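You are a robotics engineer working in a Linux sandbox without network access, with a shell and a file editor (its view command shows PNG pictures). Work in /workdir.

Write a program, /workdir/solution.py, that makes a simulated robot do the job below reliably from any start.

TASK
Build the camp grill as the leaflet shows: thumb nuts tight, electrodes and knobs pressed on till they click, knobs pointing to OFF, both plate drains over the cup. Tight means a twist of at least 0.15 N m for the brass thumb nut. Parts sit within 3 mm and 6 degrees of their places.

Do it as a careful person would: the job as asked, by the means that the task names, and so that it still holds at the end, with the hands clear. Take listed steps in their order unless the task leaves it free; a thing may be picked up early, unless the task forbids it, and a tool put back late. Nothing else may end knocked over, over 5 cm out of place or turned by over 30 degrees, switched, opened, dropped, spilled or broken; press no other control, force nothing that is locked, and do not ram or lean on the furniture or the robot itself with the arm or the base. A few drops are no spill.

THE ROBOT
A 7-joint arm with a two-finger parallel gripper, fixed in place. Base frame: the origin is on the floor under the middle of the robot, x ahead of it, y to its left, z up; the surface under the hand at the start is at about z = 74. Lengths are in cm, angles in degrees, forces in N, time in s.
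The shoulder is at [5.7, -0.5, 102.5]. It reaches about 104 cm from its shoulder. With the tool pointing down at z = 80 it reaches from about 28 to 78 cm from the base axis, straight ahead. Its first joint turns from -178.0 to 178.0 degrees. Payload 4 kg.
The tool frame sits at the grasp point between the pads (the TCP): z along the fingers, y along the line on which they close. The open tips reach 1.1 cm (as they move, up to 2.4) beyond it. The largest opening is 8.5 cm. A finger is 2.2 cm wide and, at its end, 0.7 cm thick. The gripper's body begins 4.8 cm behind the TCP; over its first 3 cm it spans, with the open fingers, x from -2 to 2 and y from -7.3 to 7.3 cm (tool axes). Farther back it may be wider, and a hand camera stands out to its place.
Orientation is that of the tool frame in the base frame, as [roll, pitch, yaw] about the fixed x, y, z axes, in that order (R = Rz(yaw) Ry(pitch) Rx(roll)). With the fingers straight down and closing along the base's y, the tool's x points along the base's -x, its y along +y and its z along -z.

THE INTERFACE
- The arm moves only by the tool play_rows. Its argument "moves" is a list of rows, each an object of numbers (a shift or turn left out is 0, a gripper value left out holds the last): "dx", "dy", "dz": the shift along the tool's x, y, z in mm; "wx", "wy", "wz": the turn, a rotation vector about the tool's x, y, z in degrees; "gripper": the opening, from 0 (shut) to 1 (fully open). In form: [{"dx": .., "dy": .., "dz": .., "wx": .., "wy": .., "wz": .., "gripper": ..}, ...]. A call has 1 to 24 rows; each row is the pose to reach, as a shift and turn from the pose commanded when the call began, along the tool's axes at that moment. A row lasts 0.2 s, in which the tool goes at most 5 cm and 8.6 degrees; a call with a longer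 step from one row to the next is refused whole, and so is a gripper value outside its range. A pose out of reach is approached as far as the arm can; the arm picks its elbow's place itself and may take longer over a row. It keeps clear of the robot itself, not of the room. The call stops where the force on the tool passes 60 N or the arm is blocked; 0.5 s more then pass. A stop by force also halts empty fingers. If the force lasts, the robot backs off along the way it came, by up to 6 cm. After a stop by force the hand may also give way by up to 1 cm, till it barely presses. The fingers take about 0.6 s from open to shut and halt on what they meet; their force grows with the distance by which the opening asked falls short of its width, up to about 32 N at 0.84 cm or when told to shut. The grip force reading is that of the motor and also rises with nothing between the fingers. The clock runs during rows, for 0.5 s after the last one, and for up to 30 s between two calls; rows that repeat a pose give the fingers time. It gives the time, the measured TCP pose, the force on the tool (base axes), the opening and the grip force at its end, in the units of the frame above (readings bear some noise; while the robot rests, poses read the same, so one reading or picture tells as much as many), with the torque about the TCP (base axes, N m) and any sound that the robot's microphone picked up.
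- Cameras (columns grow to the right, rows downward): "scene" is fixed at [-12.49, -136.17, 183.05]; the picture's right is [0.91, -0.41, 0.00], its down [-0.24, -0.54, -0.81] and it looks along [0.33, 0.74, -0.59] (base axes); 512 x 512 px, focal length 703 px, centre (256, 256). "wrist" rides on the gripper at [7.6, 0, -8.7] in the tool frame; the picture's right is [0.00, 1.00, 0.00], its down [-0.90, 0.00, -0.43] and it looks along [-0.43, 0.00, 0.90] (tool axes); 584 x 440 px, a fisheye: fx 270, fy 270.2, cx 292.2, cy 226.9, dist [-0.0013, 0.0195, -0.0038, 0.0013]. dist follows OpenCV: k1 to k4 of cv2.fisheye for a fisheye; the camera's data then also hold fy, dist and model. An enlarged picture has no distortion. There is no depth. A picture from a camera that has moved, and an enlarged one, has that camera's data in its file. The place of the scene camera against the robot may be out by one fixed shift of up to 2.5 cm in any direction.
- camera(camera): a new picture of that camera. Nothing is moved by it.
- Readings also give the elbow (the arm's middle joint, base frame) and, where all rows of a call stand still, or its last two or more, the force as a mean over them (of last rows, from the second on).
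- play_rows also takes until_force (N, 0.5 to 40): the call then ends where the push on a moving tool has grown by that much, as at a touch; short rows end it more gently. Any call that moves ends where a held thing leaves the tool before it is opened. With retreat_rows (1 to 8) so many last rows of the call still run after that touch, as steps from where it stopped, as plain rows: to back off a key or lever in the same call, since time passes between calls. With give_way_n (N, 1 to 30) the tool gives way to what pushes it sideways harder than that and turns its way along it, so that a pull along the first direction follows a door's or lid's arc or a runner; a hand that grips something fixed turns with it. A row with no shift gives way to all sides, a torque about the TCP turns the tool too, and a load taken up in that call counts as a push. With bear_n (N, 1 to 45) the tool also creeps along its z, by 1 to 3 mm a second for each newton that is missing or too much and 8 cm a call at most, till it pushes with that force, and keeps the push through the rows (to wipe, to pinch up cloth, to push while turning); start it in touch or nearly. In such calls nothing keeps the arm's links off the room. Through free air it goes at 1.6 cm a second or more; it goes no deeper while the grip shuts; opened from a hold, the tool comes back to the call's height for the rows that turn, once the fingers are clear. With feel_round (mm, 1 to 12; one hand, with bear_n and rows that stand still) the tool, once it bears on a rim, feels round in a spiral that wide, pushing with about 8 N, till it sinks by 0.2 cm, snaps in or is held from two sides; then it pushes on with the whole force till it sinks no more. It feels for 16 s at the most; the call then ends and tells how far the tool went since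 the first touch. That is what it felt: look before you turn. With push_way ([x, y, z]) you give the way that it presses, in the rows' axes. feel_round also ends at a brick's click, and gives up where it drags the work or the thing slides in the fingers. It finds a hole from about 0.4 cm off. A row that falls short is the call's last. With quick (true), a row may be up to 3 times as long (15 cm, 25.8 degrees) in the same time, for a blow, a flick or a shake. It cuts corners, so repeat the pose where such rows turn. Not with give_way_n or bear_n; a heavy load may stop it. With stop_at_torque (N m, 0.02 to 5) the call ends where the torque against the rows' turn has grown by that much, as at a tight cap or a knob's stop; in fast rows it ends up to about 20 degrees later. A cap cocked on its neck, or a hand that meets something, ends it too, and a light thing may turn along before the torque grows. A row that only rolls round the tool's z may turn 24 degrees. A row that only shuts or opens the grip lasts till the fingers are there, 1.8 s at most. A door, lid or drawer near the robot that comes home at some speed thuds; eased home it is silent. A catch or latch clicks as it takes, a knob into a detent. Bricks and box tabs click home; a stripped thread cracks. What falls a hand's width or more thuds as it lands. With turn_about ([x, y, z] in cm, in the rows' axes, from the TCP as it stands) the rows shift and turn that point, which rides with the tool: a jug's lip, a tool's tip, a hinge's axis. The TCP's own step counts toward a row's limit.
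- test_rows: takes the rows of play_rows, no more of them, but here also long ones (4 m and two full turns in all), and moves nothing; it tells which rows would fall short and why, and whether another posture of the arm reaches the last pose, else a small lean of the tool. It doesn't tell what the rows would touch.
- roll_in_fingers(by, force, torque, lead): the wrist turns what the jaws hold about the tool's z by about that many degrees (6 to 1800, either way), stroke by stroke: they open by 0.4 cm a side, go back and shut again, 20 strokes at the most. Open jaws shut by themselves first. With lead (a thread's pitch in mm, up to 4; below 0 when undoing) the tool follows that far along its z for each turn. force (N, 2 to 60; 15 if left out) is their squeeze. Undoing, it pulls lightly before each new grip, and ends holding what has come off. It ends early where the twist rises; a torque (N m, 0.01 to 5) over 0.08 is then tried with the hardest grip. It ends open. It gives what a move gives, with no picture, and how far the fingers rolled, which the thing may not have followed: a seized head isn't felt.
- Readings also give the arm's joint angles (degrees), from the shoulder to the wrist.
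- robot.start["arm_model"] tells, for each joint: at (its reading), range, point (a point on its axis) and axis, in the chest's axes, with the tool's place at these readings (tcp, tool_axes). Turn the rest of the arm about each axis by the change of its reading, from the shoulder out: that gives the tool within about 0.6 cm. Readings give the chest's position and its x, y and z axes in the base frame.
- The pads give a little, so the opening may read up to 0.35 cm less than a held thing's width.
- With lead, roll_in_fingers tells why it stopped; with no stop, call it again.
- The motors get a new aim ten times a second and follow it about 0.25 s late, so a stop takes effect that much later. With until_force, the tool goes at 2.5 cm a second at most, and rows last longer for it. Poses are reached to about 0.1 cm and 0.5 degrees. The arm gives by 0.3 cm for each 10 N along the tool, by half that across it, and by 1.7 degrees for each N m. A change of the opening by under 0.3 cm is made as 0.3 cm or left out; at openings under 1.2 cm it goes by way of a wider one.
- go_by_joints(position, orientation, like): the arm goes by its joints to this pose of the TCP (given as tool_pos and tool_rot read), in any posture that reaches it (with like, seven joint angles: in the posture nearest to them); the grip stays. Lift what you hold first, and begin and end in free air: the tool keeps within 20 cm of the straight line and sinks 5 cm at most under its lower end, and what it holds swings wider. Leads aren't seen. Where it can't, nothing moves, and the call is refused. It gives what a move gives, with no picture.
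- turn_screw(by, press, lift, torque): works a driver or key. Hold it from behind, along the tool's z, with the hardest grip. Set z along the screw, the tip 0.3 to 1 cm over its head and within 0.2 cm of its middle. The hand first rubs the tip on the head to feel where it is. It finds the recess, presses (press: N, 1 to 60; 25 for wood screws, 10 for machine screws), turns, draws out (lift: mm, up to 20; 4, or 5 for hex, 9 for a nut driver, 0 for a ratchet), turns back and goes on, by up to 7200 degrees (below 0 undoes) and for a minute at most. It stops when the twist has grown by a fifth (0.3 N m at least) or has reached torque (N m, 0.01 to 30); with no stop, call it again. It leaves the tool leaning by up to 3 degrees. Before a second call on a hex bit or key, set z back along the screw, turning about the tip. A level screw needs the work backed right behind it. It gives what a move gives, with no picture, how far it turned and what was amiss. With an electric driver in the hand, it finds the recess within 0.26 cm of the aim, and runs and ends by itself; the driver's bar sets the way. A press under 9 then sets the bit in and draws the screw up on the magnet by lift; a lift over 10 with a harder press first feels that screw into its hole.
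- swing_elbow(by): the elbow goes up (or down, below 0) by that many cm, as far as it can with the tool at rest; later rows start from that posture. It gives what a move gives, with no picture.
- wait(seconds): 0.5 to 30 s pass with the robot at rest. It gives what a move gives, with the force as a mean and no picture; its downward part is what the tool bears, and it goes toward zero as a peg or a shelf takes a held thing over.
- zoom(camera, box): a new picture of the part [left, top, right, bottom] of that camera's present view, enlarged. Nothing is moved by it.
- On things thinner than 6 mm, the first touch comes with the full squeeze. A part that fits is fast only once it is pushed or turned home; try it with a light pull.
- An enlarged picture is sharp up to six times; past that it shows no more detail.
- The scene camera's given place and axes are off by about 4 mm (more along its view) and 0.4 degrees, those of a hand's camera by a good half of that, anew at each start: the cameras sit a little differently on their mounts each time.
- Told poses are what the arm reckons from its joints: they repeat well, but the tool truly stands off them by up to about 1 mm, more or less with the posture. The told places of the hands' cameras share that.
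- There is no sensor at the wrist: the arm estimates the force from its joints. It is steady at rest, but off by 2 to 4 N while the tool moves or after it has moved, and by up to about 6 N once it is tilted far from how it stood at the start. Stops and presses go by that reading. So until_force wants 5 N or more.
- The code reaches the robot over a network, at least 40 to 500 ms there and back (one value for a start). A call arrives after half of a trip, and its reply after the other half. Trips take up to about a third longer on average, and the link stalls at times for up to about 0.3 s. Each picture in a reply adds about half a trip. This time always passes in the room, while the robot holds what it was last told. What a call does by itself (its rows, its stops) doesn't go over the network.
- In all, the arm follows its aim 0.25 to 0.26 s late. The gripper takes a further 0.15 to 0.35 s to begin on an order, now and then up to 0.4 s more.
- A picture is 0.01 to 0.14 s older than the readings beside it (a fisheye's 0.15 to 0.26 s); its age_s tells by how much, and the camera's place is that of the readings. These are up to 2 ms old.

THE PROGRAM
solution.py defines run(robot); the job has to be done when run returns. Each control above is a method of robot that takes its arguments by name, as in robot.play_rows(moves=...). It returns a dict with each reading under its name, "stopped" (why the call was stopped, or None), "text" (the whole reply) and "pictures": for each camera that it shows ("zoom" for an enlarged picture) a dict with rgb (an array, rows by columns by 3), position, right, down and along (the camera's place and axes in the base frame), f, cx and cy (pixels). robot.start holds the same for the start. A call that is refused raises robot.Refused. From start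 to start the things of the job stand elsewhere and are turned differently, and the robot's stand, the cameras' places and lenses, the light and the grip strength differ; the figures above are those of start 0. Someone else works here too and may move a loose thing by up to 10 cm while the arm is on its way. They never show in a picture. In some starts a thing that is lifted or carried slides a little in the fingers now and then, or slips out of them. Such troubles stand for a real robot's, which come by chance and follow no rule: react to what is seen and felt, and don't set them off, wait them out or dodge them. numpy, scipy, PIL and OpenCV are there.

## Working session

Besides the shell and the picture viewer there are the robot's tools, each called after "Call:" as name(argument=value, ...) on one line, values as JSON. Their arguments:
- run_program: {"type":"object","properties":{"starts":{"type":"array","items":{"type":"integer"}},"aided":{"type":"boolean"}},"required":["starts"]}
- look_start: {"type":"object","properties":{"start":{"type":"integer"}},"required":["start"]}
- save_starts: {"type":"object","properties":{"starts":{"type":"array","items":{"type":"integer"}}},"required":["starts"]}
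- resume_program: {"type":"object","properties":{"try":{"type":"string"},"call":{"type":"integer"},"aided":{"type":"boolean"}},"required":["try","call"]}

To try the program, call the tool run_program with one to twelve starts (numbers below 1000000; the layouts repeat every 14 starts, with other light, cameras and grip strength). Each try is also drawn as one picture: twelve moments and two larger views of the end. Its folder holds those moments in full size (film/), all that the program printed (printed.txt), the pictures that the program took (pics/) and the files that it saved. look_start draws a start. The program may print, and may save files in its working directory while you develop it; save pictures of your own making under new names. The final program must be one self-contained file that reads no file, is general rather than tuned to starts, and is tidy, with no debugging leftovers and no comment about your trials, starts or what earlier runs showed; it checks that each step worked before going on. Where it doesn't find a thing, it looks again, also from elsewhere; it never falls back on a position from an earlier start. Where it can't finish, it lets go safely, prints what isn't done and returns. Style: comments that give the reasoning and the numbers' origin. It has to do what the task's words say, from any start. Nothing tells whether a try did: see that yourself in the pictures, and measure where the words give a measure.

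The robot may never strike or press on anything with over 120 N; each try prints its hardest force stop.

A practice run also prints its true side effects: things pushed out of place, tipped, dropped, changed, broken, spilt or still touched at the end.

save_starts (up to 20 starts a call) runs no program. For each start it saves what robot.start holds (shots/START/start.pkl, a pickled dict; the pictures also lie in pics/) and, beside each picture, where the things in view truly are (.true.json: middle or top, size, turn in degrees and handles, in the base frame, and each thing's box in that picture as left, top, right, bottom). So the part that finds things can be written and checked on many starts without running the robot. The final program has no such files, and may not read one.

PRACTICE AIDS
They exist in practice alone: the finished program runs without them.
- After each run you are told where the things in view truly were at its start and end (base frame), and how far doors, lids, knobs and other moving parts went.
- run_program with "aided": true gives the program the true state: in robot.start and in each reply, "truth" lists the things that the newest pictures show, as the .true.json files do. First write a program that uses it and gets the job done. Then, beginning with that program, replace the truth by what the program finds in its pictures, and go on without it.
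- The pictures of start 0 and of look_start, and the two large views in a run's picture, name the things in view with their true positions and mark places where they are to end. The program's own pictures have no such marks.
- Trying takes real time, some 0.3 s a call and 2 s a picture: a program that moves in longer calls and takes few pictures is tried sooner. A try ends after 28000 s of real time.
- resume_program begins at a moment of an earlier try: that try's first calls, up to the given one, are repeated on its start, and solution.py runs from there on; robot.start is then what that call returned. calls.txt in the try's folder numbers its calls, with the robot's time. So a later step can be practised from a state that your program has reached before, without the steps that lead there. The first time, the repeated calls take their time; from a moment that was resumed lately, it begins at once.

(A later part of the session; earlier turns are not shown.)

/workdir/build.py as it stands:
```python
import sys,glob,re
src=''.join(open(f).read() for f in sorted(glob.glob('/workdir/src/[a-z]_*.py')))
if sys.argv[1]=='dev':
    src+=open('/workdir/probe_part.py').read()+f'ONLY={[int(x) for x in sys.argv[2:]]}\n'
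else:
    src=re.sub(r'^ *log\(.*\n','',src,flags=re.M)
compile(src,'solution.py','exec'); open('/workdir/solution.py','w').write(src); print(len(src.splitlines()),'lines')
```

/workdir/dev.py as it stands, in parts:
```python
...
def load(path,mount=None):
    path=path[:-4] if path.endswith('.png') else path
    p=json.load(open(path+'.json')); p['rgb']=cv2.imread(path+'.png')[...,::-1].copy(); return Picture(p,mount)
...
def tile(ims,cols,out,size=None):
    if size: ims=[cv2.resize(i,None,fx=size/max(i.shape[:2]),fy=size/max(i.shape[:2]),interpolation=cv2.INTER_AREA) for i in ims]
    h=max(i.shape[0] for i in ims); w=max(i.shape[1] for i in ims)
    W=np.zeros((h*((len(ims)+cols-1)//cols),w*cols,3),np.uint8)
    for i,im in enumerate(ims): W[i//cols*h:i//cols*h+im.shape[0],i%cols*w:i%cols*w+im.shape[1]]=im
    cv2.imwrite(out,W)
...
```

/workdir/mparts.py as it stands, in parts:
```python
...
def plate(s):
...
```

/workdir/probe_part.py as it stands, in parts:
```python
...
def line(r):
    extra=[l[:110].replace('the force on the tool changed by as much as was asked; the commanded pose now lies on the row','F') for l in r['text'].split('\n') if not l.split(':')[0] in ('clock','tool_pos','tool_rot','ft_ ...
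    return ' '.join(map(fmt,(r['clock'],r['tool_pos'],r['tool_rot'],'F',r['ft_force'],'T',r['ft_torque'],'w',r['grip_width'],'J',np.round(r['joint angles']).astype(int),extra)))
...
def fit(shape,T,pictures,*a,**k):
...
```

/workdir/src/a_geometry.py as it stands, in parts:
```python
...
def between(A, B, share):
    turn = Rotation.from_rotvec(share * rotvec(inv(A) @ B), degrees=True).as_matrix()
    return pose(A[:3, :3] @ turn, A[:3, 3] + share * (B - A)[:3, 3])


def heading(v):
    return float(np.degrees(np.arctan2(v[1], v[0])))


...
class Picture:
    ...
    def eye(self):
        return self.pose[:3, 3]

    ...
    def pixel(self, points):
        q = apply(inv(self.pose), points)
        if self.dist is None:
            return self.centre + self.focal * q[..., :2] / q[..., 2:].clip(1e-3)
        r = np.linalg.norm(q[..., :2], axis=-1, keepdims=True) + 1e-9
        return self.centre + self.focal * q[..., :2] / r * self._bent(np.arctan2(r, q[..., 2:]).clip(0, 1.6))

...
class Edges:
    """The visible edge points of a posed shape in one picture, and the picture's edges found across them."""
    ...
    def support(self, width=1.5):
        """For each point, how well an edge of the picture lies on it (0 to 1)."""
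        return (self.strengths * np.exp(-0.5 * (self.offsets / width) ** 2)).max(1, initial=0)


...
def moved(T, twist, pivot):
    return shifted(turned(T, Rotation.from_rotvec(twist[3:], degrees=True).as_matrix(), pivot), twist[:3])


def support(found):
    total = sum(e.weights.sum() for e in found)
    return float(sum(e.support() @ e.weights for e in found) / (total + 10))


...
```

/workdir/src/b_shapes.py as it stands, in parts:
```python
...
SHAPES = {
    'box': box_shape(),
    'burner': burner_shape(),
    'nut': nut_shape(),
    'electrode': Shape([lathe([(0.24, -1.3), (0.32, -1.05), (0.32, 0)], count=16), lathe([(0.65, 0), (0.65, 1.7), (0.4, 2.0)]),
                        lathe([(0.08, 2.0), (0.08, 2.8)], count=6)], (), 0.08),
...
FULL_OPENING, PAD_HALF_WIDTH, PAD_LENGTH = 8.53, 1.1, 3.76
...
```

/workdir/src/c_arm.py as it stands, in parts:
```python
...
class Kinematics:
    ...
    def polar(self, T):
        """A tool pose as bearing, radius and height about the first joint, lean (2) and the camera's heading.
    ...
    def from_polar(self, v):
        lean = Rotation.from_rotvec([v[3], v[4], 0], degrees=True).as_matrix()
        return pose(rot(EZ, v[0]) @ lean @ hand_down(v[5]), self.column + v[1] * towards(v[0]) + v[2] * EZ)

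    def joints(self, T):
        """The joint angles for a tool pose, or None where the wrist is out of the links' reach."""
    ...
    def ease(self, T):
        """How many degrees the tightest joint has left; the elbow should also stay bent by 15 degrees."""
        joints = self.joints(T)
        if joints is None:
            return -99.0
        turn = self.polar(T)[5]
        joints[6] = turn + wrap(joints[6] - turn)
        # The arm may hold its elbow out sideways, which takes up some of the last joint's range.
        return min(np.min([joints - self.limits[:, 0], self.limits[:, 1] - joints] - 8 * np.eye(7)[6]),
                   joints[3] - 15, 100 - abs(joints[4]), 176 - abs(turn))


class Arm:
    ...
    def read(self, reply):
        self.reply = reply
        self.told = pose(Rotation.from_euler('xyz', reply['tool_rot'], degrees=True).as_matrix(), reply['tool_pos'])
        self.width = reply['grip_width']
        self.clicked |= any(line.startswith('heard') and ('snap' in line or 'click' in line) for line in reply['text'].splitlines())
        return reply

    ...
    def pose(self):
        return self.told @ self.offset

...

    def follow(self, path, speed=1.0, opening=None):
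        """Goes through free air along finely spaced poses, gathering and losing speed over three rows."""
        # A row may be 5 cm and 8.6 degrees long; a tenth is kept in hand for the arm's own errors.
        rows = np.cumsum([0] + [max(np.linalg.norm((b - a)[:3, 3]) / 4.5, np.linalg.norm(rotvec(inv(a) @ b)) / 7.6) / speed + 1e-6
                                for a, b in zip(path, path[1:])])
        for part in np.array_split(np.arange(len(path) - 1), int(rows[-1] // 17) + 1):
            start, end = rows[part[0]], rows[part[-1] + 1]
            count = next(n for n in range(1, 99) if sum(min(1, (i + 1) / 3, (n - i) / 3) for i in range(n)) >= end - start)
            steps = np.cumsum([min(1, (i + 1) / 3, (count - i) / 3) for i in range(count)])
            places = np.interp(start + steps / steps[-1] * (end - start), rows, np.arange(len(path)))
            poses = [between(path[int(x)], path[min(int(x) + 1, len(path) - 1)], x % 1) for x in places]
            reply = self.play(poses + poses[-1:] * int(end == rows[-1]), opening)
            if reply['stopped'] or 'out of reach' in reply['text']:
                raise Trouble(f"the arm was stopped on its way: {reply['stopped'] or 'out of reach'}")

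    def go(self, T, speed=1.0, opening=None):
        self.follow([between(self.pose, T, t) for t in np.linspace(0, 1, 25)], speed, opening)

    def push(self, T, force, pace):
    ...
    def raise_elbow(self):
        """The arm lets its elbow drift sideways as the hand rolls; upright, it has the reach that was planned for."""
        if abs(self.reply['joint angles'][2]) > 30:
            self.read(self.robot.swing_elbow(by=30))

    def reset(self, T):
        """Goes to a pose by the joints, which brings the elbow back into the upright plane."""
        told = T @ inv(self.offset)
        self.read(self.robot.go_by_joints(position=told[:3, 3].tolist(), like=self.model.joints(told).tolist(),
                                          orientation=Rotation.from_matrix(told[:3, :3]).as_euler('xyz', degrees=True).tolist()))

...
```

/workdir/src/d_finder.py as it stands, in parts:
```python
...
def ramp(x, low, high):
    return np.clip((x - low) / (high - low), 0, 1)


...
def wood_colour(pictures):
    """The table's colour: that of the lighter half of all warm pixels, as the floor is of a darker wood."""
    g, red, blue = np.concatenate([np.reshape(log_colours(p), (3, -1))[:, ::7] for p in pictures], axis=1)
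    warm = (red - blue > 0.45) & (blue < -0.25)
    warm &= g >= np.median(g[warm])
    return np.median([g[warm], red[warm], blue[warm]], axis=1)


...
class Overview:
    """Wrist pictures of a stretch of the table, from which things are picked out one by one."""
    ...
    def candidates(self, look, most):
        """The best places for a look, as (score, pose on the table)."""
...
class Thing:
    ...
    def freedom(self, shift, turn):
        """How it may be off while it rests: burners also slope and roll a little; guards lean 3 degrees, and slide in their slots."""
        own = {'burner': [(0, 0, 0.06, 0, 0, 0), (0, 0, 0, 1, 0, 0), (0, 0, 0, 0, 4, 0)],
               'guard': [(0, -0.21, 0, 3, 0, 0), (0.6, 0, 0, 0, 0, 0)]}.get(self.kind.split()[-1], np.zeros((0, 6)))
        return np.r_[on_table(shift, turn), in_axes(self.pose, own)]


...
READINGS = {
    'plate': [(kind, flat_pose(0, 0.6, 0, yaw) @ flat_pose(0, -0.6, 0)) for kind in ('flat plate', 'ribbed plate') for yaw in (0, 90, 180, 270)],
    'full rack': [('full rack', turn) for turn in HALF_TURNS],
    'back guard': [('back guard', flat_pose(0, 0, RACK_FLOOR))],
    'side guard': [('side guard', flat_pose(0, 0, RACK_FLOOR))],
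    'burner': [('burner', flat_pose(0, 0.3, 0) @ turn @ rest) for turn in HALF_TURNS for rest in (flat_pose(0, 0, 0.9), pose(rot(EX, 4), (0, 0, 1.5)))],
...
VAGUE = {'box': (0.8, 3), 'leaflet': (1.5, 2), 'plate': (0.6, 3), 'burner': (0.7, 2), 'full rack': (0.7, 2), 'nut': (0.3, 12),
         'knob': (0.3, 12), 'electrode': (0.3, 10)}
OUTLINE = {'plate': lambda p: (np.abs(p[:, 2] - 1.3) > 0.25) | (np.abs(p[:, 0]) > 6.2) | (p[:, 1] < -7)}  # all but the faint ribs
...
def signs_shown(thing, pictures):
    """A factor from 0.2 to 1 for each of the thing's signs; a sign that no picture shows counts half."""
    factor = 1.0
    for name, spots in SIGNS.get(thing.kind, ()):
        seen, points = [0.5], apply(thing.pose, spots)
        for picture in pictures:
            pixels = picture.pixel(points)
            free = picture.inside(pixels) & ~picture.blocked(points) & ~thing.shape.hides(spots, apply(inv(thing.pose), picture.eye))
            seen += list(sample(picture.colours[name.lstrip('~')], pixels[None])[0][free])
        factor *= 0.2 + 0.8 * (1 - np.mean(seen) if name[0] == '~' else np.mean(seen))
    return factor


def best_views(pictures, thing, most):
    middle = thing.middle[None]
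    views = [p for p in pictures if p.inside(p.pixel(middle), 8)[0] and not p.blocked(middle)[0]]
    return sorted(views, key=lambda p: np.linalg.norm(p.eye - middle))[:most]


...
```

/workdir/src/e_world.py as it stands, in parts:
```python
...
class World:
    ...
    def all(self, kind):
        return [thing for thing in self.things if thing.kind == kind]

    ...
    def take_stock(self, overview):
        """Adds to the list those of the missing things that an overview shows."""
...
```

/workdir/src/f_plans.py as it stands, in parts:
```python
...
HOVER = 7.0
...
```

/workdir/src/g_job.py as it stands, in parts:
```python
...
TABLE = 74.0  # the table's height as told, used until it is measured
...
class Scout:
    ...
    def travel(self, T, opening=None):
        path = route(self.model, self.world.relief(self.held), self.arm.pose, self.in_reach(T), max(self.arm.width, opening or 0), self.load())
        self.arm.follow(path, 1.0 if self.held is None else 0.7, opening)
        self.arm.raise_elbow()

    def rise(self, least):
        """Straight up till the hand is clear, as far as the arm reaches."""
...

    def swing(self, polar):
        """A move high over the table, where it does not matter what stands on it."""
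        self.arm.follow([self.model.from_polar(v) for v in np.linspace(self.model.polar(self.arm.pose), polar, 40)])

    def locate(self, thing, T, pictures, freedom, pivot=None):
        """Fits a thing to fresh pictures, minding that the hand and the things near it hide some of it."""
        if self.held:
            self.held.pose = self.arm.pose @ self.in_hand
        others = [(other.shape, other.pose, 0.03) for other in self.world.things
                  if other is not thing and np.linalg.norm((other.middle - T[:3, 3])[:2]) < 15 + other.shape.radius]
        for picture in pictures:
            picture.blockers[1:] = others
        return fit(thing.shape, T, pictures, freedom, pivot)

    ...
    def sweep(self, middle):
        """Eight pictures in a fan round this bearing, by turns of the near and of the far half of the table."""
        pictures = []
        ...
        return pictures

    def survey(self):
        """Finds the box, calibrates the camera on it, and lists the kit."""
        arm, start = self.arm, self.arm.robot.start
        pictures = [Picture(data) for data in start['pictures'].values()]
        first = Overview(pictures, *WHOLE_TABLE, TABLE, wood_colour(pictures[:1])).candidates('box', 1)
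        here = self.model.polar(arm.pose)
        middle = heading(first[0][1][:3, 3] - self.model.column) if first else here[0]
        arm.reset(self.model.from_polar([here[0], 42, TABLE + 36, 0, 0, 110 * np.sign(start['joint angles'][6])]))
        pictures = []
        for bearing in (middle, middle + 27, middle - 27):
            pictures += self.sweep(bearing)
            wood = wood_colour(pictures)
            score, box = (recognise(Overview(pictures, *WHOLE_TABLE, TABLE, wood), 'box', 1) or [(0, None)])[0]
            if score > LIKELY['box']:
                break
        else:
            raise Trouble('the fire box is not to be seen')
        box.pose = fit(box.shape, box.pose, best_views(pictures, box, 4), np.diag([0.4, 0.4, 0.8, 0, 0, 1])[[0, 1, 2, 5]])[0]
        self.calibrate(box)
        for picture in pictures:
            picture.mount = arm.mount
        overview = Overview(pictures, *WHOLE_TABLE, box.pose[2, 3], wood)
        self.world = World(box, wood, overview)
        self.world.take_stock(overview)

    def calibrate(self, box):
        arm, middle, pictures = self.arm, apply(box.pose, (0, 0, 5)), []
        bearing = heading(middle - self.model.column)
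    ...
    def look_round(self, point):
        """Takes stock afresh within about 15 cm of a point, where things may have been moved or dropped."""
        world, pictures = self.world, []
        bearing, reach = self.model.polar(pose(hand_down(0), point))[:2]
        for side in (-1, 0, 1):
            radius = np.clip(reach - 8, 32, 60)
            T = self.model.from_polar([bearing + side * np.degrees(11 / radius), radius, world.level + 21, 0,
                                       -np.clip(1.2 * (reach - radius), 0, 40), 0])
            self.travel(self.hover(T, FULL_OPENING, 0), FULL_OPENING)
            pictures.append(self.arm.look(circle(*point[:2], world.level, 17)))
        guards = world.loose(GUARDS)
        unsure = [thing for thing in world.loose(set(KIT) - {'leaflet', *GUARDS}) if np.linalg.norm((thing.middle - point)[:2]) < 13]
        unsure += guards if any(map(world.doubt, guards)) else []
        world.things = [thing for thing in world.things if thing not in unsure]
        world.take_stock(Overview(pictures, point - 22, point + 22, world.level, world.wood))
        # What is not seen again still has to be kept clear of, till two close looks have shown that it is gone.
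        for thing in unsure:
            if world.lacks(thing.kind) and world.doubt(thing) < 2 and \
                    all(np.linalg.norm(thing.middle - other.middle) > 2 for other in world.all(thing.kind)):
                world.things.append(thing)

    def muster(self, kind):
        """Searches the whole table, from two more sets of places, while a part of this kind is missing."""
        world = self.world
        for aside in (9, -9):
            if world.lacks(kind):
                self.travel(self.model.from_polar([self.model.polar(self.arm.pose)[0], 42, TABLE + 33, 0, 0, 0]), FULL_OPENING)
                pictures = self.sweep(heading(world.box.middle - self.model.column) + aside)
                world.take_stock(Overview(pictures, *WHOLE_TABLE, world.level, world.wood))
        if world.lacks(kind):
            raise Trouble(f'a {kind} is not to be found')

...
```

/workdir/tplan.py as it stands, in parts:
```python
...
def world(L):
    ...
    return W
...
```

Call:
run_program(starts=[28])

```text
start 28: the program ran to its end; ended at 91 s after 34 calls; force stops 0; side effects: none; picture: runs/021_start28/film.png
truly, at the start (base frame, cm): green fire box middle [43.0, 5.0, 77.7], turned -90.0 degrees; burner tube middle [26.4, 6.8, 74.9], turned -11.0 degrees; heat tent middle [33.0, -16.9, 75.1], turned -78.0 degrees; flat cooking plate middle [55.4, 33.3, 75.3], turned -84.0 degrees; burner tube middle [38.5, 33.6, 75.5], turned -176.0 degrees; heat tent middle [42.9, -46.3, 75.1], turned -10.0 degrees; ribbed cooking plate middle [66.3, -34.7, 75.3], turned 45.0 degrees; side wind guard middle [49.2, 55.3, 78.6], turned -17.0 degrees; side wind guard middle [48.2, 51.9, 78.6], turned -17.0 degrees; back wind guard middle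 [47.2, 48.6, 78.6], turned -17.0 degrees; drip cup middle [30.3, 54.8, 75.8], turned 116.0 degrees; brass thumb nut middle [34.9, -24.5, 75.0], turned 135.0 degrees; spark electrode middle [45.1, -15.0, 74.6], turned -176.0 degrees; grey gas knob middle [28.0, -28.6, 75.4], turned -50.0 degrees; brass thumb nut middle [61.9, 4.7, 75.0], turned -63.0 degrees; spark electrode middle [59.9, -10.3, 74.6], turned -27.0 degrees
truly, at the end (base frame, cm): green fire box middle [43.0, 5.0, 77.7], turned -90.0 degrees; burner tube middle [26.4, 6.8, 74.9], turned -11.0 degrees; heat tent middle [33.0, -16.9, 75.1], turned -78.0 degrees; flat cooking plate middle [55.4, 33.3, 75.3], turned -84.0 degrees; burner tube middle [38.5, 33.6, 75.5], turned -176.0 degrees; ribbed cooking plate middle [66.3, -34.7, 75.3], turned 45.0 degrees; side wind guard middle [49.2, 55.3, 78.6], turned -17.0 degrees; side wind guard middle [48.2, 51.9, 78.6], turned -17.0 degrees; back wind guard middle [47.2, 48.6, 78.6], turned -17.0 degrees; drip cup middle [30.3, 54.8, 75.8], turned 116.0 degrees; brass thumb nut middle [34.9, -24.5, 75.0], turned 135.0 degrees; grey gas knob middle [28.0, -28.6, 75.4], turned -50.0 degrees; brass thumb nut middle [61.9, 4.7, 75.0], turned -63.0 degrees; spark electrode middle [59.9, -10.3, 74.6], turned -27.0 degrees; grey gas knob middle [43.2, -20.2, 75.4], turned -144.0 degrees; burner block middle [35.9, 35.1, 74.7], turned -86.0 degrees
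er(T, FULL_OPENING), FULL_OPENING)
    ~~~~~~~~~~~^^^^^^^^^^^^^^^^^^^^^^^^^^^^^^^^^^^^^^^^^^^
  File "solution.py", line 1360, in travel
    self.arm.follow(path, 1.0 if self.held is None else 0.7, opening)
    ~~~~~~~~~~~~~~~^^^^^^^^^^^^^^^^^^^^^^^^^^^^^^^^^^^^^^^^^^^^^^^^^^
  File "solution.py", line 657, in follow
    raise Trouble(f"the arm was stopped on its way: {reply['stopped'] or 'out of reach'}")
<run_path>.Trouble: the arm was stopped on its way: out of reach

During handling of the above exception, another exception occurred:

Traceback (most recent call last):
  File "solution.py", line 1791, in run
    job.persist(job.fill_one, places)
    ~~~~~~~~~~~^^^^^^^^^^^^^^^^^^^^^^
  File "solution.py", line 1764, in persist
    self.free_hand()
    ~~~~~~~~~~~~~~^^
  File "solution.py", line 1751, in free_hand
    self.rise(HOVER)
    ~~~~~~~~~^^^^^^^
  File "solution.py", line 1366, in rise
    self.arm.go(next((T for T in poses if self.model.ease(T) > -5), poses[-1]), 0.4)
    ~~~~~~~~~~~^^^^^^^^^^^^^^^^^^^^^^^^^^^^^^^^^^^^^^^^^^^^^^^^^^^^^^^^^^^^^^^^^^^^^
  File "solution.py", line 660, in go
    self.follow([between(self.pose, T, t) for t in np.linspace(0, 1, 25)], speed, opening)
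    ~~~~~~~~~~~^^^^^^^^^^^^^^^^^^^^^^^^^^^^^^^^^^^^^^^^^^^^^^^^^^^^^^^^^^^^^^^^^^^^^^^^^^^
  File "solution.py", line 657, in follow
    raise Trouble(f"the arm was stopped on its way: {reply['stopped'] or 'out of reach'}")
<run_path>.Trouble: the arm was stopped on its way: out of reach

During handling of the above exception, another exception occurred:

Traceback (most recent call last):
  File "solution.py", line 1851, in run
    try: _run(P)
         ~~~~^^^
  File "solution.py", line 1799, in run
    job.free_hand()
    ~~~~~~~~~~~~~^^
  File "solution.py", line 1751, in free_hand
    self.rise(HOVER)
    ~~~~~~~~~^^^^^^^
  File "solution.py", line 1366, in rise
    self.arm.go(next((T for T in poses if self.model.ease(T) > -5), poses[-1]), 0.4)
    ~~~~~~~~~~~^^^^^^^^^^^^^^^^^^^^^^^^^^^^^^^^^^^^^^^^^^^^^^^^^^^^^^^^^^^^^^^^^^^^^
  File "solution.py", line 660, in go
    self.follow([between(self.pose, T, t) for t in np.linspace(0, 1, 25)], speed, opening)
    ~~~~~~~~~~~^^^^^^^^^^^^^^^^^^^^^^^^^^^^^^^^^^^^^^^^^^^^^^^^^^^^^^^^^^^^^^^^^^^^^^^^^^^
  File "solution.py", line 657, in follow
    raise Trouble(f"the arm was stopped on its way: {reply['stopped'] or 'out of reach'}")
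<run_path>.Trouble: the arm was stopped on its way: out of reach
calls 34 real 132 cpu 25
```

```bash
cd /workdir; cat runs/021_start28/log.txt | cut -c1-150; tail -12 runs/021_start28/replies.txt | cut -c1-330
```

```text
[29] mount (-0.33 -0.27 0.22) (0.01 -0.07 -0.01) pads (-0.03 -0.12 0.24) 0.85 box (42.79 5.11 73.77) -90.00
[29] found leaflet (69.44 10.38) -90.73 0.59
[29] found flat plate (55.30 33.41) -84.35 0.53
[29] found flat plate (66.42 -34.62) 45.31 0.52
[29] found flat plate (66.42 -34.62) 45.31 0.52
[29] found full rack (48.18 52.04) -16.73 0.18
[29] found tent (42.92 -46.25) 169.92 0.65
[29] found tent (33.11 -16.79) 101.75 0.61
[29] found knob (43.24 -20.08) -144.78 0.44
[29] found knob (28.02 -28.45) -47.84 0.27
[29] found burner (26.35 7.00) -11.48 0.41
[29] found burner (38.55 33.75) -175.99 0.38
[29] found cup (30.45 54.90) 115.18 0.23
[29] found block (42.03 -37.40) -0.18 0.63
[29] found nut (61.92 4.81) -3.67 0.45
[29] found nut (34.97 -24.35) 18.65 0.43
[29] found electrode (44.84 -14.95) -88.58 0.32
[29] found electrode (60.22 -10.33) 63.94 0.19
[29] take burner (0) (46.94 47.58 76.94 -2.81 2.19 -132.94) -> (-3.93 37.81 79.57 0.00 0.00 3.94)
[30] TROUBLE the arm was stopped on its way: out of reach t 85.20 z 102.86 F (-1.50 1.90 1.50) Tz 0.02 w 8.52  
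[17] play_rows 8 {} 32.50 (23.05 49.15 107.01) (179.80 -24.90 70.80) F (-0.60 1.60 1.70) T (-0.41 0.12 -0.24) w 8.52 J (56 13 -18 93 7 50 -6) ()
[19] play_rows 15 {} 38.90 (40.84 27.89 104.85) (-169.10 -5.50 -23.90) F (0.00 1.20 -1.00) T (-0.18 0.11 -0.09) w 8.52 J (42 11 4 95 -1 62 -61) ()
[20] play_rows 15 {} 42.70 (43.16 5.29 102.93) (-179.80 -0.10 -112.70) F (-0.20 1.40 0.10) T (-0.14 0.02 -0.09) w 8.52 J (32 11 28 99 -5 72 -115) ()
[22] play_rows 20 {} 48.00 (31.46 3.45 103.28) (-180.00 -25.10 7.30) F (-0.20 0.30 0.00) T (0.00 0.04 -0.20) w 8.52 J (44 -28 18 132 21 51 -28) ()
[24] play_rows 20 {} 53.20 (43.00 4.14 102.80) (-179.90 -0.10 127.20) F (-2.40 1.30 1.10) T (-0.39 -0.20 0.03) w 8.52 J (128 -26 99 100 26 77 94) ()
[26] play_rows 19 {} 58.20 (42.03 4.77 102.85) (-179.90 0.10 7.50) F (-0.80 2.20 0.00) T (-0.26 -0.13 0.00) w 8.52 J (143 -12 130 101 10 71 -8) ()
[28] play_rows 1 {} 61.70 (42.03 4.76 102.85) (-179.90 0.10 7.50) F (-0.80 2.20 -0.10) T (-0.27 -0.12 0.00) w 2.96 J (143 -12 130 101 10 71 -8) ()
[30] play_rows 20 {} 85.20 (41.19 28.20 102.86) (179.30 -2.60 -66.70) F (-1.50 1.90 1.50) T (-0.14 -0.34 0.02) w 8.52 J (175 -43 97 85 44 92 -143) (out of reach, approached as far as the arm can: row 12 (row 12: joint 1 at its end (1 is at the shoulder); sho)
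[31] play_rows 1 {} 86.20 (41.18 28.19 102.86) (179.30 -2.60 -66.70) F (-1.50 2.00 1.60) T (-0.14 -0.34 0.02) w 8.52 J (175 -43 97 85 44 92 -143) ()
[32] play_rows 7 {} 88.30 (41.45 28.17 106.52) (179.50 -2.40 -67.10) F (-0.20 0.70 1.00) T (-0.10 -0.09 -0.06) w 8.52 J (176 -43 93 79 44 98 -143) (out of reach, approached as far as the arm can: row 4 (row 4: joint 1 at its end (1 is at the shoulder); short)
[33] play_rows 1 {} 89.30 (41.44 28.17 106.51) (179.60 -2.40 -67.10) F (-0.10 0.70 0.90) T (-0.10 -0.08 -0.06) w 8.52 J (176 -43 93 79 44 98 -143) ()
[34] play_rows 7 {} 91.30 (41.42 27.97 108.33) (-179.90 -2.10 -67.10) F (-1.80 1.60 0.80) T (-0.19 -0.23 -0.14) w 8.52 J (175 -43 90 77 45 101 -144) (out of reach, approached as far as the arm can: row 3 (row 3: joint 1 at its end (1 is at the shoulder); short)
```

```bash
cd /workdir; head -3 runs/021_start28/replies.txt | cut -c1-220; ls runs/021_start28/pics | head -40 | tr '\n' ' '; cat > t2.py <<'EOF'
from dev import *
import dev
mount=moved(np.eye(4),np.array([-.33,-.27,.22,.01,-.07,-.01]),np.zeros(3))
pics=[load(f,mount) for f in sorted(glob.glob('runs/021_start28/pics/*wrist.png'))][-8:]
O=Overview(pics,(-40,-100),(120,110),73.77,wood_colour(pics)); ims=[]
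for colour,T in O.candidates('plate',2):
    for kind,rest in READINGS['plate']:
        th=Thing(kind,T@rest); views=best_views(pics,th,4)
        th.pose,shown=fit(th.shape,th.pose,views[:3],th.freedom(*VAGUE['plate']),keep=OUTLINE['plate'])
        print(kind,th.pose[:2,3],round(heading(th.pose[:3,0])),round(shown,2),round(signs_shown(th,views),2),round(support([Edges(th.shape,th.pose,p,0,900) for p in views]),2))
    for p in views[:3]:
        c=p.pixel(th.middle).astype(int); im=(255*(p.rgb/255.)**.6).astype(np.uint8)[max(0,c[1]-90):c[1]+90,max(0,c[0]-90):c[0]+90,::-1]; ims.append(cv2.resize(im,None,fx=2.5,fy=2.5))
tile(ims,3,'pics/m1.png')
EOF
python3 t2.py
```

```text
[1] go_by_joints 0 {} 5.40 (47.95 2.66 110.02) (-179.90 0.10 113.50) F (-0.50 1.50 1.20) T (-0.23 -0.07 -0.09) w 8.52 J (2 15 -2 79 1 86 110) ()
[2] play_rows 14 {} 9.00 (41.78 -17.89 108.42) (-179.70 -0.30 27.30) F (-1.30 2.20 -1.20) T (-0.24 -0.02 -0.03) w 8.52 J (-13 12 18 86 -4 82 59) ()
[3] play_rows 14 {} 12.60 (27.66 -31.09 107.10) (179.80 0.00 -55.10) F (-0.80 0.90 0.50) T (-0.03 0.04 -0.05) w 8.52 J (-24 10 38 92 -6 80 7) ()
000_scene.json 000_scene.png 000_wrist.json 000_wrist.png 006_wrist.json 006_wrist.png 008_wrist.json 008_wrist.png 011_wrist.json 011_wrist.png 013_wrist.json 013_wrist.png 016_wrist.json 016_wrist.png 018_wrist.json 018_wrist.png 021_wrist.json 021_wrist.png 023_wrist.json 023_wrist.png 027_zoom.json 027_zoom.png 030_zoom.json 030_zoom.png 033_zoom.json 033_zoom.png 036_zoom.json 036_zoom.png 038_zoom.json 038_zoom.png flat plate [ 66.418 -34.624] 45 0.66 0.8 0.66
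flat plate [ 64.576 -33.675] 135 0.39 0.35 0.37
flat plate [ 65.529 -33.745] -135 0.68 0.21 0.65
flat plate [ 65.526 -32.729] -45 0.43 0.48 0.39
ribbed plate [ 66.417 -34.628] 45 0.66 0.64 0.45
ribbed plate [ 66.378 -31.875] 135 0.38 0.21 0.19
ribbed plate [ 65.53  -33.746] -135 0.67 0.21 0.44
ribbed plate [ 65.52  -32.735] -45 0.43 0.37 0.18
flat plate [56.586 33.533] 96 0.56 0.27 0.58
flat plate [54.331 35.23 ] -174 0.3 0.21 0.34
flat plate [55.302 33.412] -84 0.58 0.92 0.59
flat plate [54.458 33.982] 6 0.33 0.22 0.33
ribbed plate [56.565 33.527] 95 0.55 0.55 0.22
ribbed plate [54.332 35.224] -174 0.3 0.21 0.14
ribbed plate [55.304 33.411] -85 0.55 0.21 0.22
ribbed plate [54.453 33.978] 6 0.33 0.27 0.13
```

View /workdir/pics/m1.png

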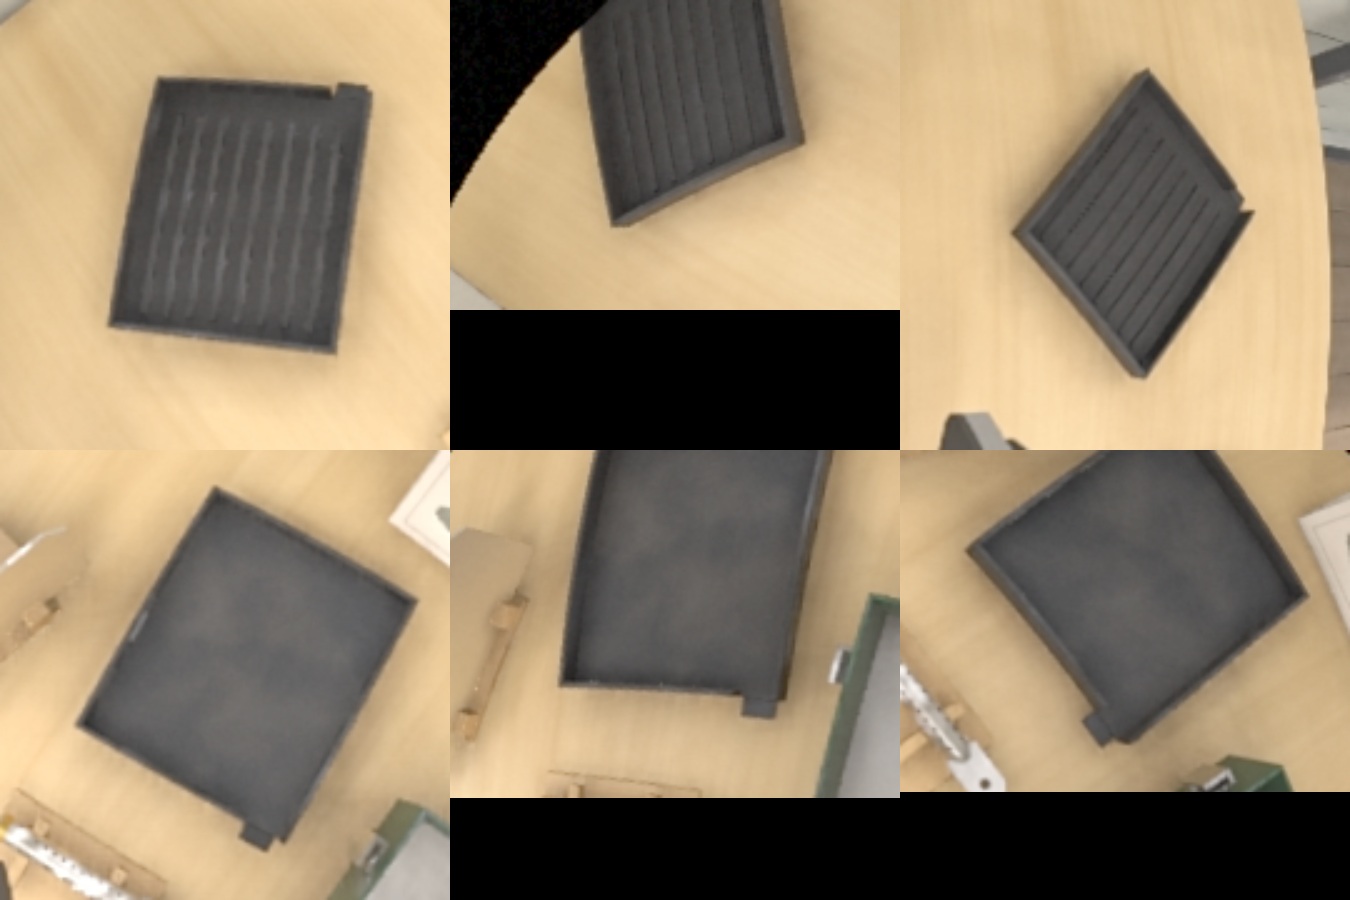

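```bash
cd /workdir; cat > t2.py <<'EOF'
from tplan import *
for L in range(14):
    pics,start=survey(L); cal=pickle.load(open('cal14.pkl','rb'))[L]; W=world(L)
    for p in pics: p.mount=cal[1]
    print(L,[round(support([Edges(SHAPES['ribbed plate'],t.pose,p,0,900,lambda q:~OUTLINE['plate'](q)) for p in best_views(pics,t,3)]),3) for t in W.all('flat plate')+W.all('ribbed plate')],end=' ')
EOF
python3 t2.py
```

```text
0 [0.022, 0.186] 1 [0.048, 0.194] 2 [0.025, 0.204] 3 [0.027, 0.373] 4 [0.021, 0.233] 5 [0.045, 0.271] 6 [0.022, 0.139] 7 [0.024, 0.163] 8 [0.04, 0.129] 9 [0.024, 0.274] 10 [0.025, 0.115] 11 [0.05, 0.276] 12 [0.025, 0.282] 13 [0.06, 0.137] 
```

```bash
cd /workdir; python3 - <<'EOF'
p='src/d_finder.py'; s=open(p).read()
s=s.replace('''        factor *= 0.2 + 0.8 * (1 - np.mean(seen) if name[0] == '~' else np.mean(seen))
''','''        factor *= 0.2 + 0.8 * (1 - np.mean(seen) if name[0] == '~' else np.mean(seen))
    if 'plate' in thing.kind:
        # The ribs are faint: from afar a fifth of their edges show, against a thirtieth by chance on the flat plate.
        ribs = ramp(support([Edges(SHAPES['ribbed plate'], thing.pose, p, 0, 900, lambda q: ~OUTLINE['plate'](q)) for p in pictures[:3]]), 0.04, 0.13)
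        factor *= 0.3 + 0.7 * (ribs if thing.kind == 'ribbed plate' else 1 - ribs)
''')
open(p,'w').write(s)

p='src/c_arm.py'; s=open(p).read()
s=s.replace('''    def follow(self, path, speed=1.0, opening=None):''','''    def follow(self, path, speed=1.0, opening=None, strict=True):''')
s=s.replace("if reply['stopped'] or 'out of reach' in reply['text']:","if reply['stopped'] or (strict and 'out of reach' in reply['text']):")
s=s.replace('''    def go(self, T, speed=1.0, opening=None):
        self.follow([between(self.pose, T, t) for t in np.linspace(0, 1, 25)], speed, opening)
''','''    def go(self, T, speed=1.0, strict=True):
        self.follow([between(self.pose, T, t) for t in np.linspace(0, 1, 25)], speed, strict=strict)
''')
s=s.replace("> 30:\n            self.read(self.robot.swing_elbow","> 25:\n            self.read(self.robot.swing_elbow")
s=s.replace('''                   joints[3] - 15, 100''','''                   joints[1], joints[3] - 15, 100''')
s=s.replace('''the elbow should also stay bent by 15 degrees."""''','''the elbow should also stay bent by 15 degrees, and ahead of the shoulder."""''')
open(p,'w').write(s)

p='src/g_job.py'; s=open(p).read()
s=s.replace("poses[-1]), 0.4)","poses[-1]), 0.4, strict=False)")
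s=s.replace('''        """A move high over the table, where it does not matter what stands on it."""
        self.arm.follow([self.model.from_polar(v) for v in np.linspace(self.model.polar(self.arm.pose), polar, 40)])
''','''        """A move by the joints, high over all that stands on the table; a wide one is split, as it has to stay near a straight line."""
        here = self.model.polar(self.arm.pose)
        for v in np.linspace(here, polar, int(abs(polar[0] - here[0]) / 70) + 2)[1:]:
            self.arm.reset(self.model.from_polar(v))
''')
s=s.replace('''        arm.reset(self.model.from_polar([here[0], 42, TABLE + 36, 0, 0, 110 * np.sign(start['joint angles'][6])]))
''','''        self.swing([here[0], 42, TABLE + 36, 0, 0, 70 * np.sign(start['joint angles'][6])])
''')
s=s.replace('''        self.world.take_stock(overview)

''','''        self.world.take_stock(overview)
        self.stand_by()

''')
s=s.replace('''    def locate(self, thing''','''    def stand_by(self):
        """To a high pose with the elbow well ahead; with the elbow over the shoulder, rows of poses can wind the first joint to its stop."""
        self.swing([self.model.polar(self.arm.pose)[0], 48, TABLE + 30, 0, 0, 0])

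    def locate(self, thing''')
s=s.replace("radius = np.clip(reach - 8, 32, 60)","radius = np.clip(reach - 8, 38, 60)")
s=s.replace('''                self.travel(self.model.from_polar([self.model.polar(self.arm.pose)[0], 42, TABLE + 33, 0, 0, 0]), FULL_OPENING)
                pictures = self.sweep(heading(world.box.middle - self.model.column) + aside)
''','''                self.travel(self.model.from_polar([self.model.polar(self.arm.pose)[0], 46, TABLE + 33, 0, 0, 0]), FULL_OPENING)
                pictures = self.sweep(heading(world.box.middle - self.model.column) + aside)
                self.stand_by()
''')
s=s.replace('''        self.rise(HOVER)

    def persist''','''        self.rise(HOVER)
        if abs(arm.reply['joint angles'][2]) > 50:
            self.rise(TABLE + 30 - arm.pose[2, 3])
            self.stand_by()

    def persist''')
open(p,'w').write(s)
EOF
python3 build.py dev
```

```text
1869 lines
```

Call:
run_program(starts=[28,30])

```text
start 28: the program ran to its end; ended at 1000 s after 608 calls; force stops 0; side effects: none; picture: runs/022_start28/film.png
truly, at the start (base frame, cm): green fire box middle [43.0, 5.0, 77.7], turned -90.0 degrees; burner tube middle [26.4, 6.8, 74.9], turned -11.0 degrees; heat tent middle [33.0, -16.9, 75.1], turned -78.0 degrees; flat cooking plate middle [55.4, 33.3, 75.3], turned -84.0 degrees; burner tube middle [38.5, 33.6, 75.5], turned -176.0 degrees; heat tent middle [42.9, -46.3, 75.1], turned -10.0 degrees; ribbed cooking plate middle [66.3, -34.7, 75.3], turned 45.0 degrees; side wind guard middle [49.2, 55.3, 78.6], turned -17.0 degrees; side wind guard middle [48.2, 51.9, 78.6], turned -17.0 degrees; back wind guard middle [47.2, 48.6, 78.6], turned -17.0 degrees; drip cup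 middle [30.3, 54.8, 75.8], turned 116.0 degrees; brass thumb nut middle [34.9, -24.5, 75.0], turned 135.0 degrees; spark electrode middle [45.1, -15.0, 74.6], turned -176.0 degrees; grey gas knob middle [28.0, -28.6, 75.4], turned -50.0 degrees; brass thumb nut middle [61.9, 4.7, 75.0], turned -63.0 degrees; spark electrode middle [59.9, -10.3, 74.6], turned -27.0 degrees
truly, at the end (base frame, cm): green fire box middle [43.0, 5.0, 77.7], turned -90.0 degrees; burner tube middle [44.7, -2.6, 78.0], turned -90.0 degrees; heat tent middle [33.0, -16.9, 75.1], turned -78.0 degrees; flat cooking plate middle [55.4, 33.3, 75.3], turned -84.0 degrees; burner tube middle [44.7, 12.7, 78.0], turned -90.0 degrees; heat tent middle [42.9, -46.3, 75.1], turned -10.0 degrees; ribbed cooking plate middle [66.3, -34.7, 75.3], turned 45.0 degrees; side wind guard middle [49.2, 55.3, 78.6], turned -17.0 degrees; side wind guard middle [48.2, 51.9, 78.6], turned -17.0 degrees; back wind guard middle [47.2, 48.6, 78.6], turned -17.0 degrees; drip cup middle [30.3, 54.8, 75.8], turned 116.0 degrees; brass thumb nut middle [50.5, 12.7, 79.8], turned 88.0 degrees; grey gas knob middle [28.0, -28.6, 75.4], turned -50.0 degrees; brass thumb nut middle [61.6, 4.7, 75.0], turned -58.0 degrees; spark electrode middle [59.9, -10.3, 74.6], turned -27.0 degrees; grey gas knob middle [43.2, -20.2, 75.4], turned -144.0 degrees
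[95] TROUBLE row 1 steps farther than a row can; nothing moved t 219.90 z 82.26 F (-2.70 -
[141] TROUBLE a nut is not to be found t 299.20 z 104.17 F (-1.40 1.60 -0.60) Tz -0.05 w 8
[179] TROUBLE a nut is not to be found t 358.90 z 104.16 F (-1.30 3.00 -0.50) Tz 0.11 w 8.
[217] TROUBLE a nut is not to be found t 418.40 z 104.12 F (-1.00 2.40 -0.40) Tz -0.09 w 8
[361] TROUBLE the nut does not go into its place t 636.10 z 83.75 F (-5.40 0.30 13.60) Tz 
[482] TROUBLE the nut does not go into its place t 815.50 z 83.73 F (-6.00 0.40 18.10) Tz 
[598] TROUBLE the nut does not go into its place t 981.40 z 83.04 F (-3.90 3.30 15.40) Tz 
Stopped, as the nut does not go into its place. Not done: thumb nuts tight; electrodes clicked in; heat tents on their saddles; knobs clicked on at OFF; drip cup in its recess; plates draining over the cup; wind guards in their clips
calls 608 real 1490 cpu 59

start 30: the program ran to its end; ended at 500 s after 329 calls; force stops 0; side effects: none; picture: runs/022_start30/film.png
truly, at the start (base frame, cm): green fire box middle [48.1, 9.2, 77.7], turned -87.0 degrees; burner tube middle [32.4, 37.8, 75.5], turned 172.0 degrees; heat tent middle [33.8, -17.6, 75.1], turned -120.0 degrees; flat cooking plate middle [53.7, 36.7, 75.3], turned -93.0 degrees; burner tube middle [37.4, 37.1, 75.5], turned 172.0 degrees; heat tent middle [36.6, -30.8, 75.1], turned -179.0 degrees; ribbed cooking plate middle [52.7, -20.1, 75.3], turned -94.0 degrees; side wind guard middle [47.5, 57.6, 78.6], turned 25.0 degrees; side wind guard middle [49.0, 54.5, 78.6], turned 25.0 degrees; back wind guard middle [50.5, 51.3, 78.6], turned 25.0 degrees; drip cup middle [34.0, 62.1, 75.8], turned 105.0 degrees; brass thumb nut middle [74.5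, -16.5, 75.0], turned -91.0 degrees; spark electrode middle [77.7, -11.1, 74.6], turned 10.0 degrees; grey gas knob middle [56.5, -35.8, 75.4], turned -132.0 degrees; brass thumb nut middle [66.0, -38.3, 75.0], turned -32.0 degrees; spark electrode middle [29.4, -33.1, 74.6], turned 81.0 degrees
truly, at the end (base frame, cm): green fire box middle [48.1, 9.2, 77.7], turned -87.0 degrees; burner tube middle [50.2, 1.6, 78.0], turned -86.0 degrees; heat tent middle [33.8, -17.6, 75.1], turned -120.0 degrees; flat cooking plate middle [53.7, 36.7, 75.3], turned -93.0 degrees; burner tube middle [49.3, 17.0, 78.0], turned -86.0 degrees; heat tent middle [36.6, -30.8, 75.1], turned -179.0 degrees; ribbed cooking plate middle [52.7, -20.1, 75.3], turned -94.0 degrees; side wind guard middle [47.5, 57.6, 78.6], turned 25.0 degrees; side wind guard middle [49.0, 54.5, 78.6], turned 25.0 degrees; back wind guard middle [50.5, 51.3, 78.6], turned 25.0 degrees; drip cup middle [34.0, 62.1, 75.8], turned 105.0 degrees; brass thumb nut middle [56.0, 2.0, 79.7], turned -133.0 degrees; spark electrode middle [77.7, -11.1, 74.6], turned 10.0 degrees; grey gas knob middle [56.5, -35.8, 75.4], turned -132.0 degrees; brass thumb nut middle [66.0, -38.3, 75.0], turned -32.0 degrees; spark electrode middle [29.4, -33.1, 74.6], turned 81.0 degrees
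[91] TROUBLE row 1 steps farther than a row can; nothing moved t 191.60 z 82.34 F (7.90 -2
[137] TROUBLE a nut is not to be found t 255.90 z 104.25 F (-0.50 -0.70 -0.30) Tz 0.23 w 8
[175] TROUBLE a nut is not to be found t 304.20 z 104.25 F (0.80 0.70 -1.10) Tz 0.03 w 8.5
[213] TROUBLE a nut is not to be found t 352.40 z 104.26 F (0.70 0.30 -2.00) Tz 0.07 w 8.5
[251] TROUBLE a nut is not to be found t 400.80 z 104.25 F (1.10 -0.10 -0.90) Tz 0.19 w 8.
[289] TROUBLE a nut is not to be found t 448.60 z 104.25 F (1.30 -0.70 -0.90) Tz 0.16 w 8.
[327] TROUBLE a nut is not to be found t 496.60 z 104.25 F (0.80 -0.10 -1.50) Tz 0.23 w 8.
Stopped, as a nut is not to be found. Not done: thumb nuts tight; electrodes clicked in; heat tents on their saddles; knobs clicked on at OFF; drip cup in its recess; plates draining over the cup; wind guards in their clips
calls 329 real 778 cpu 42
```

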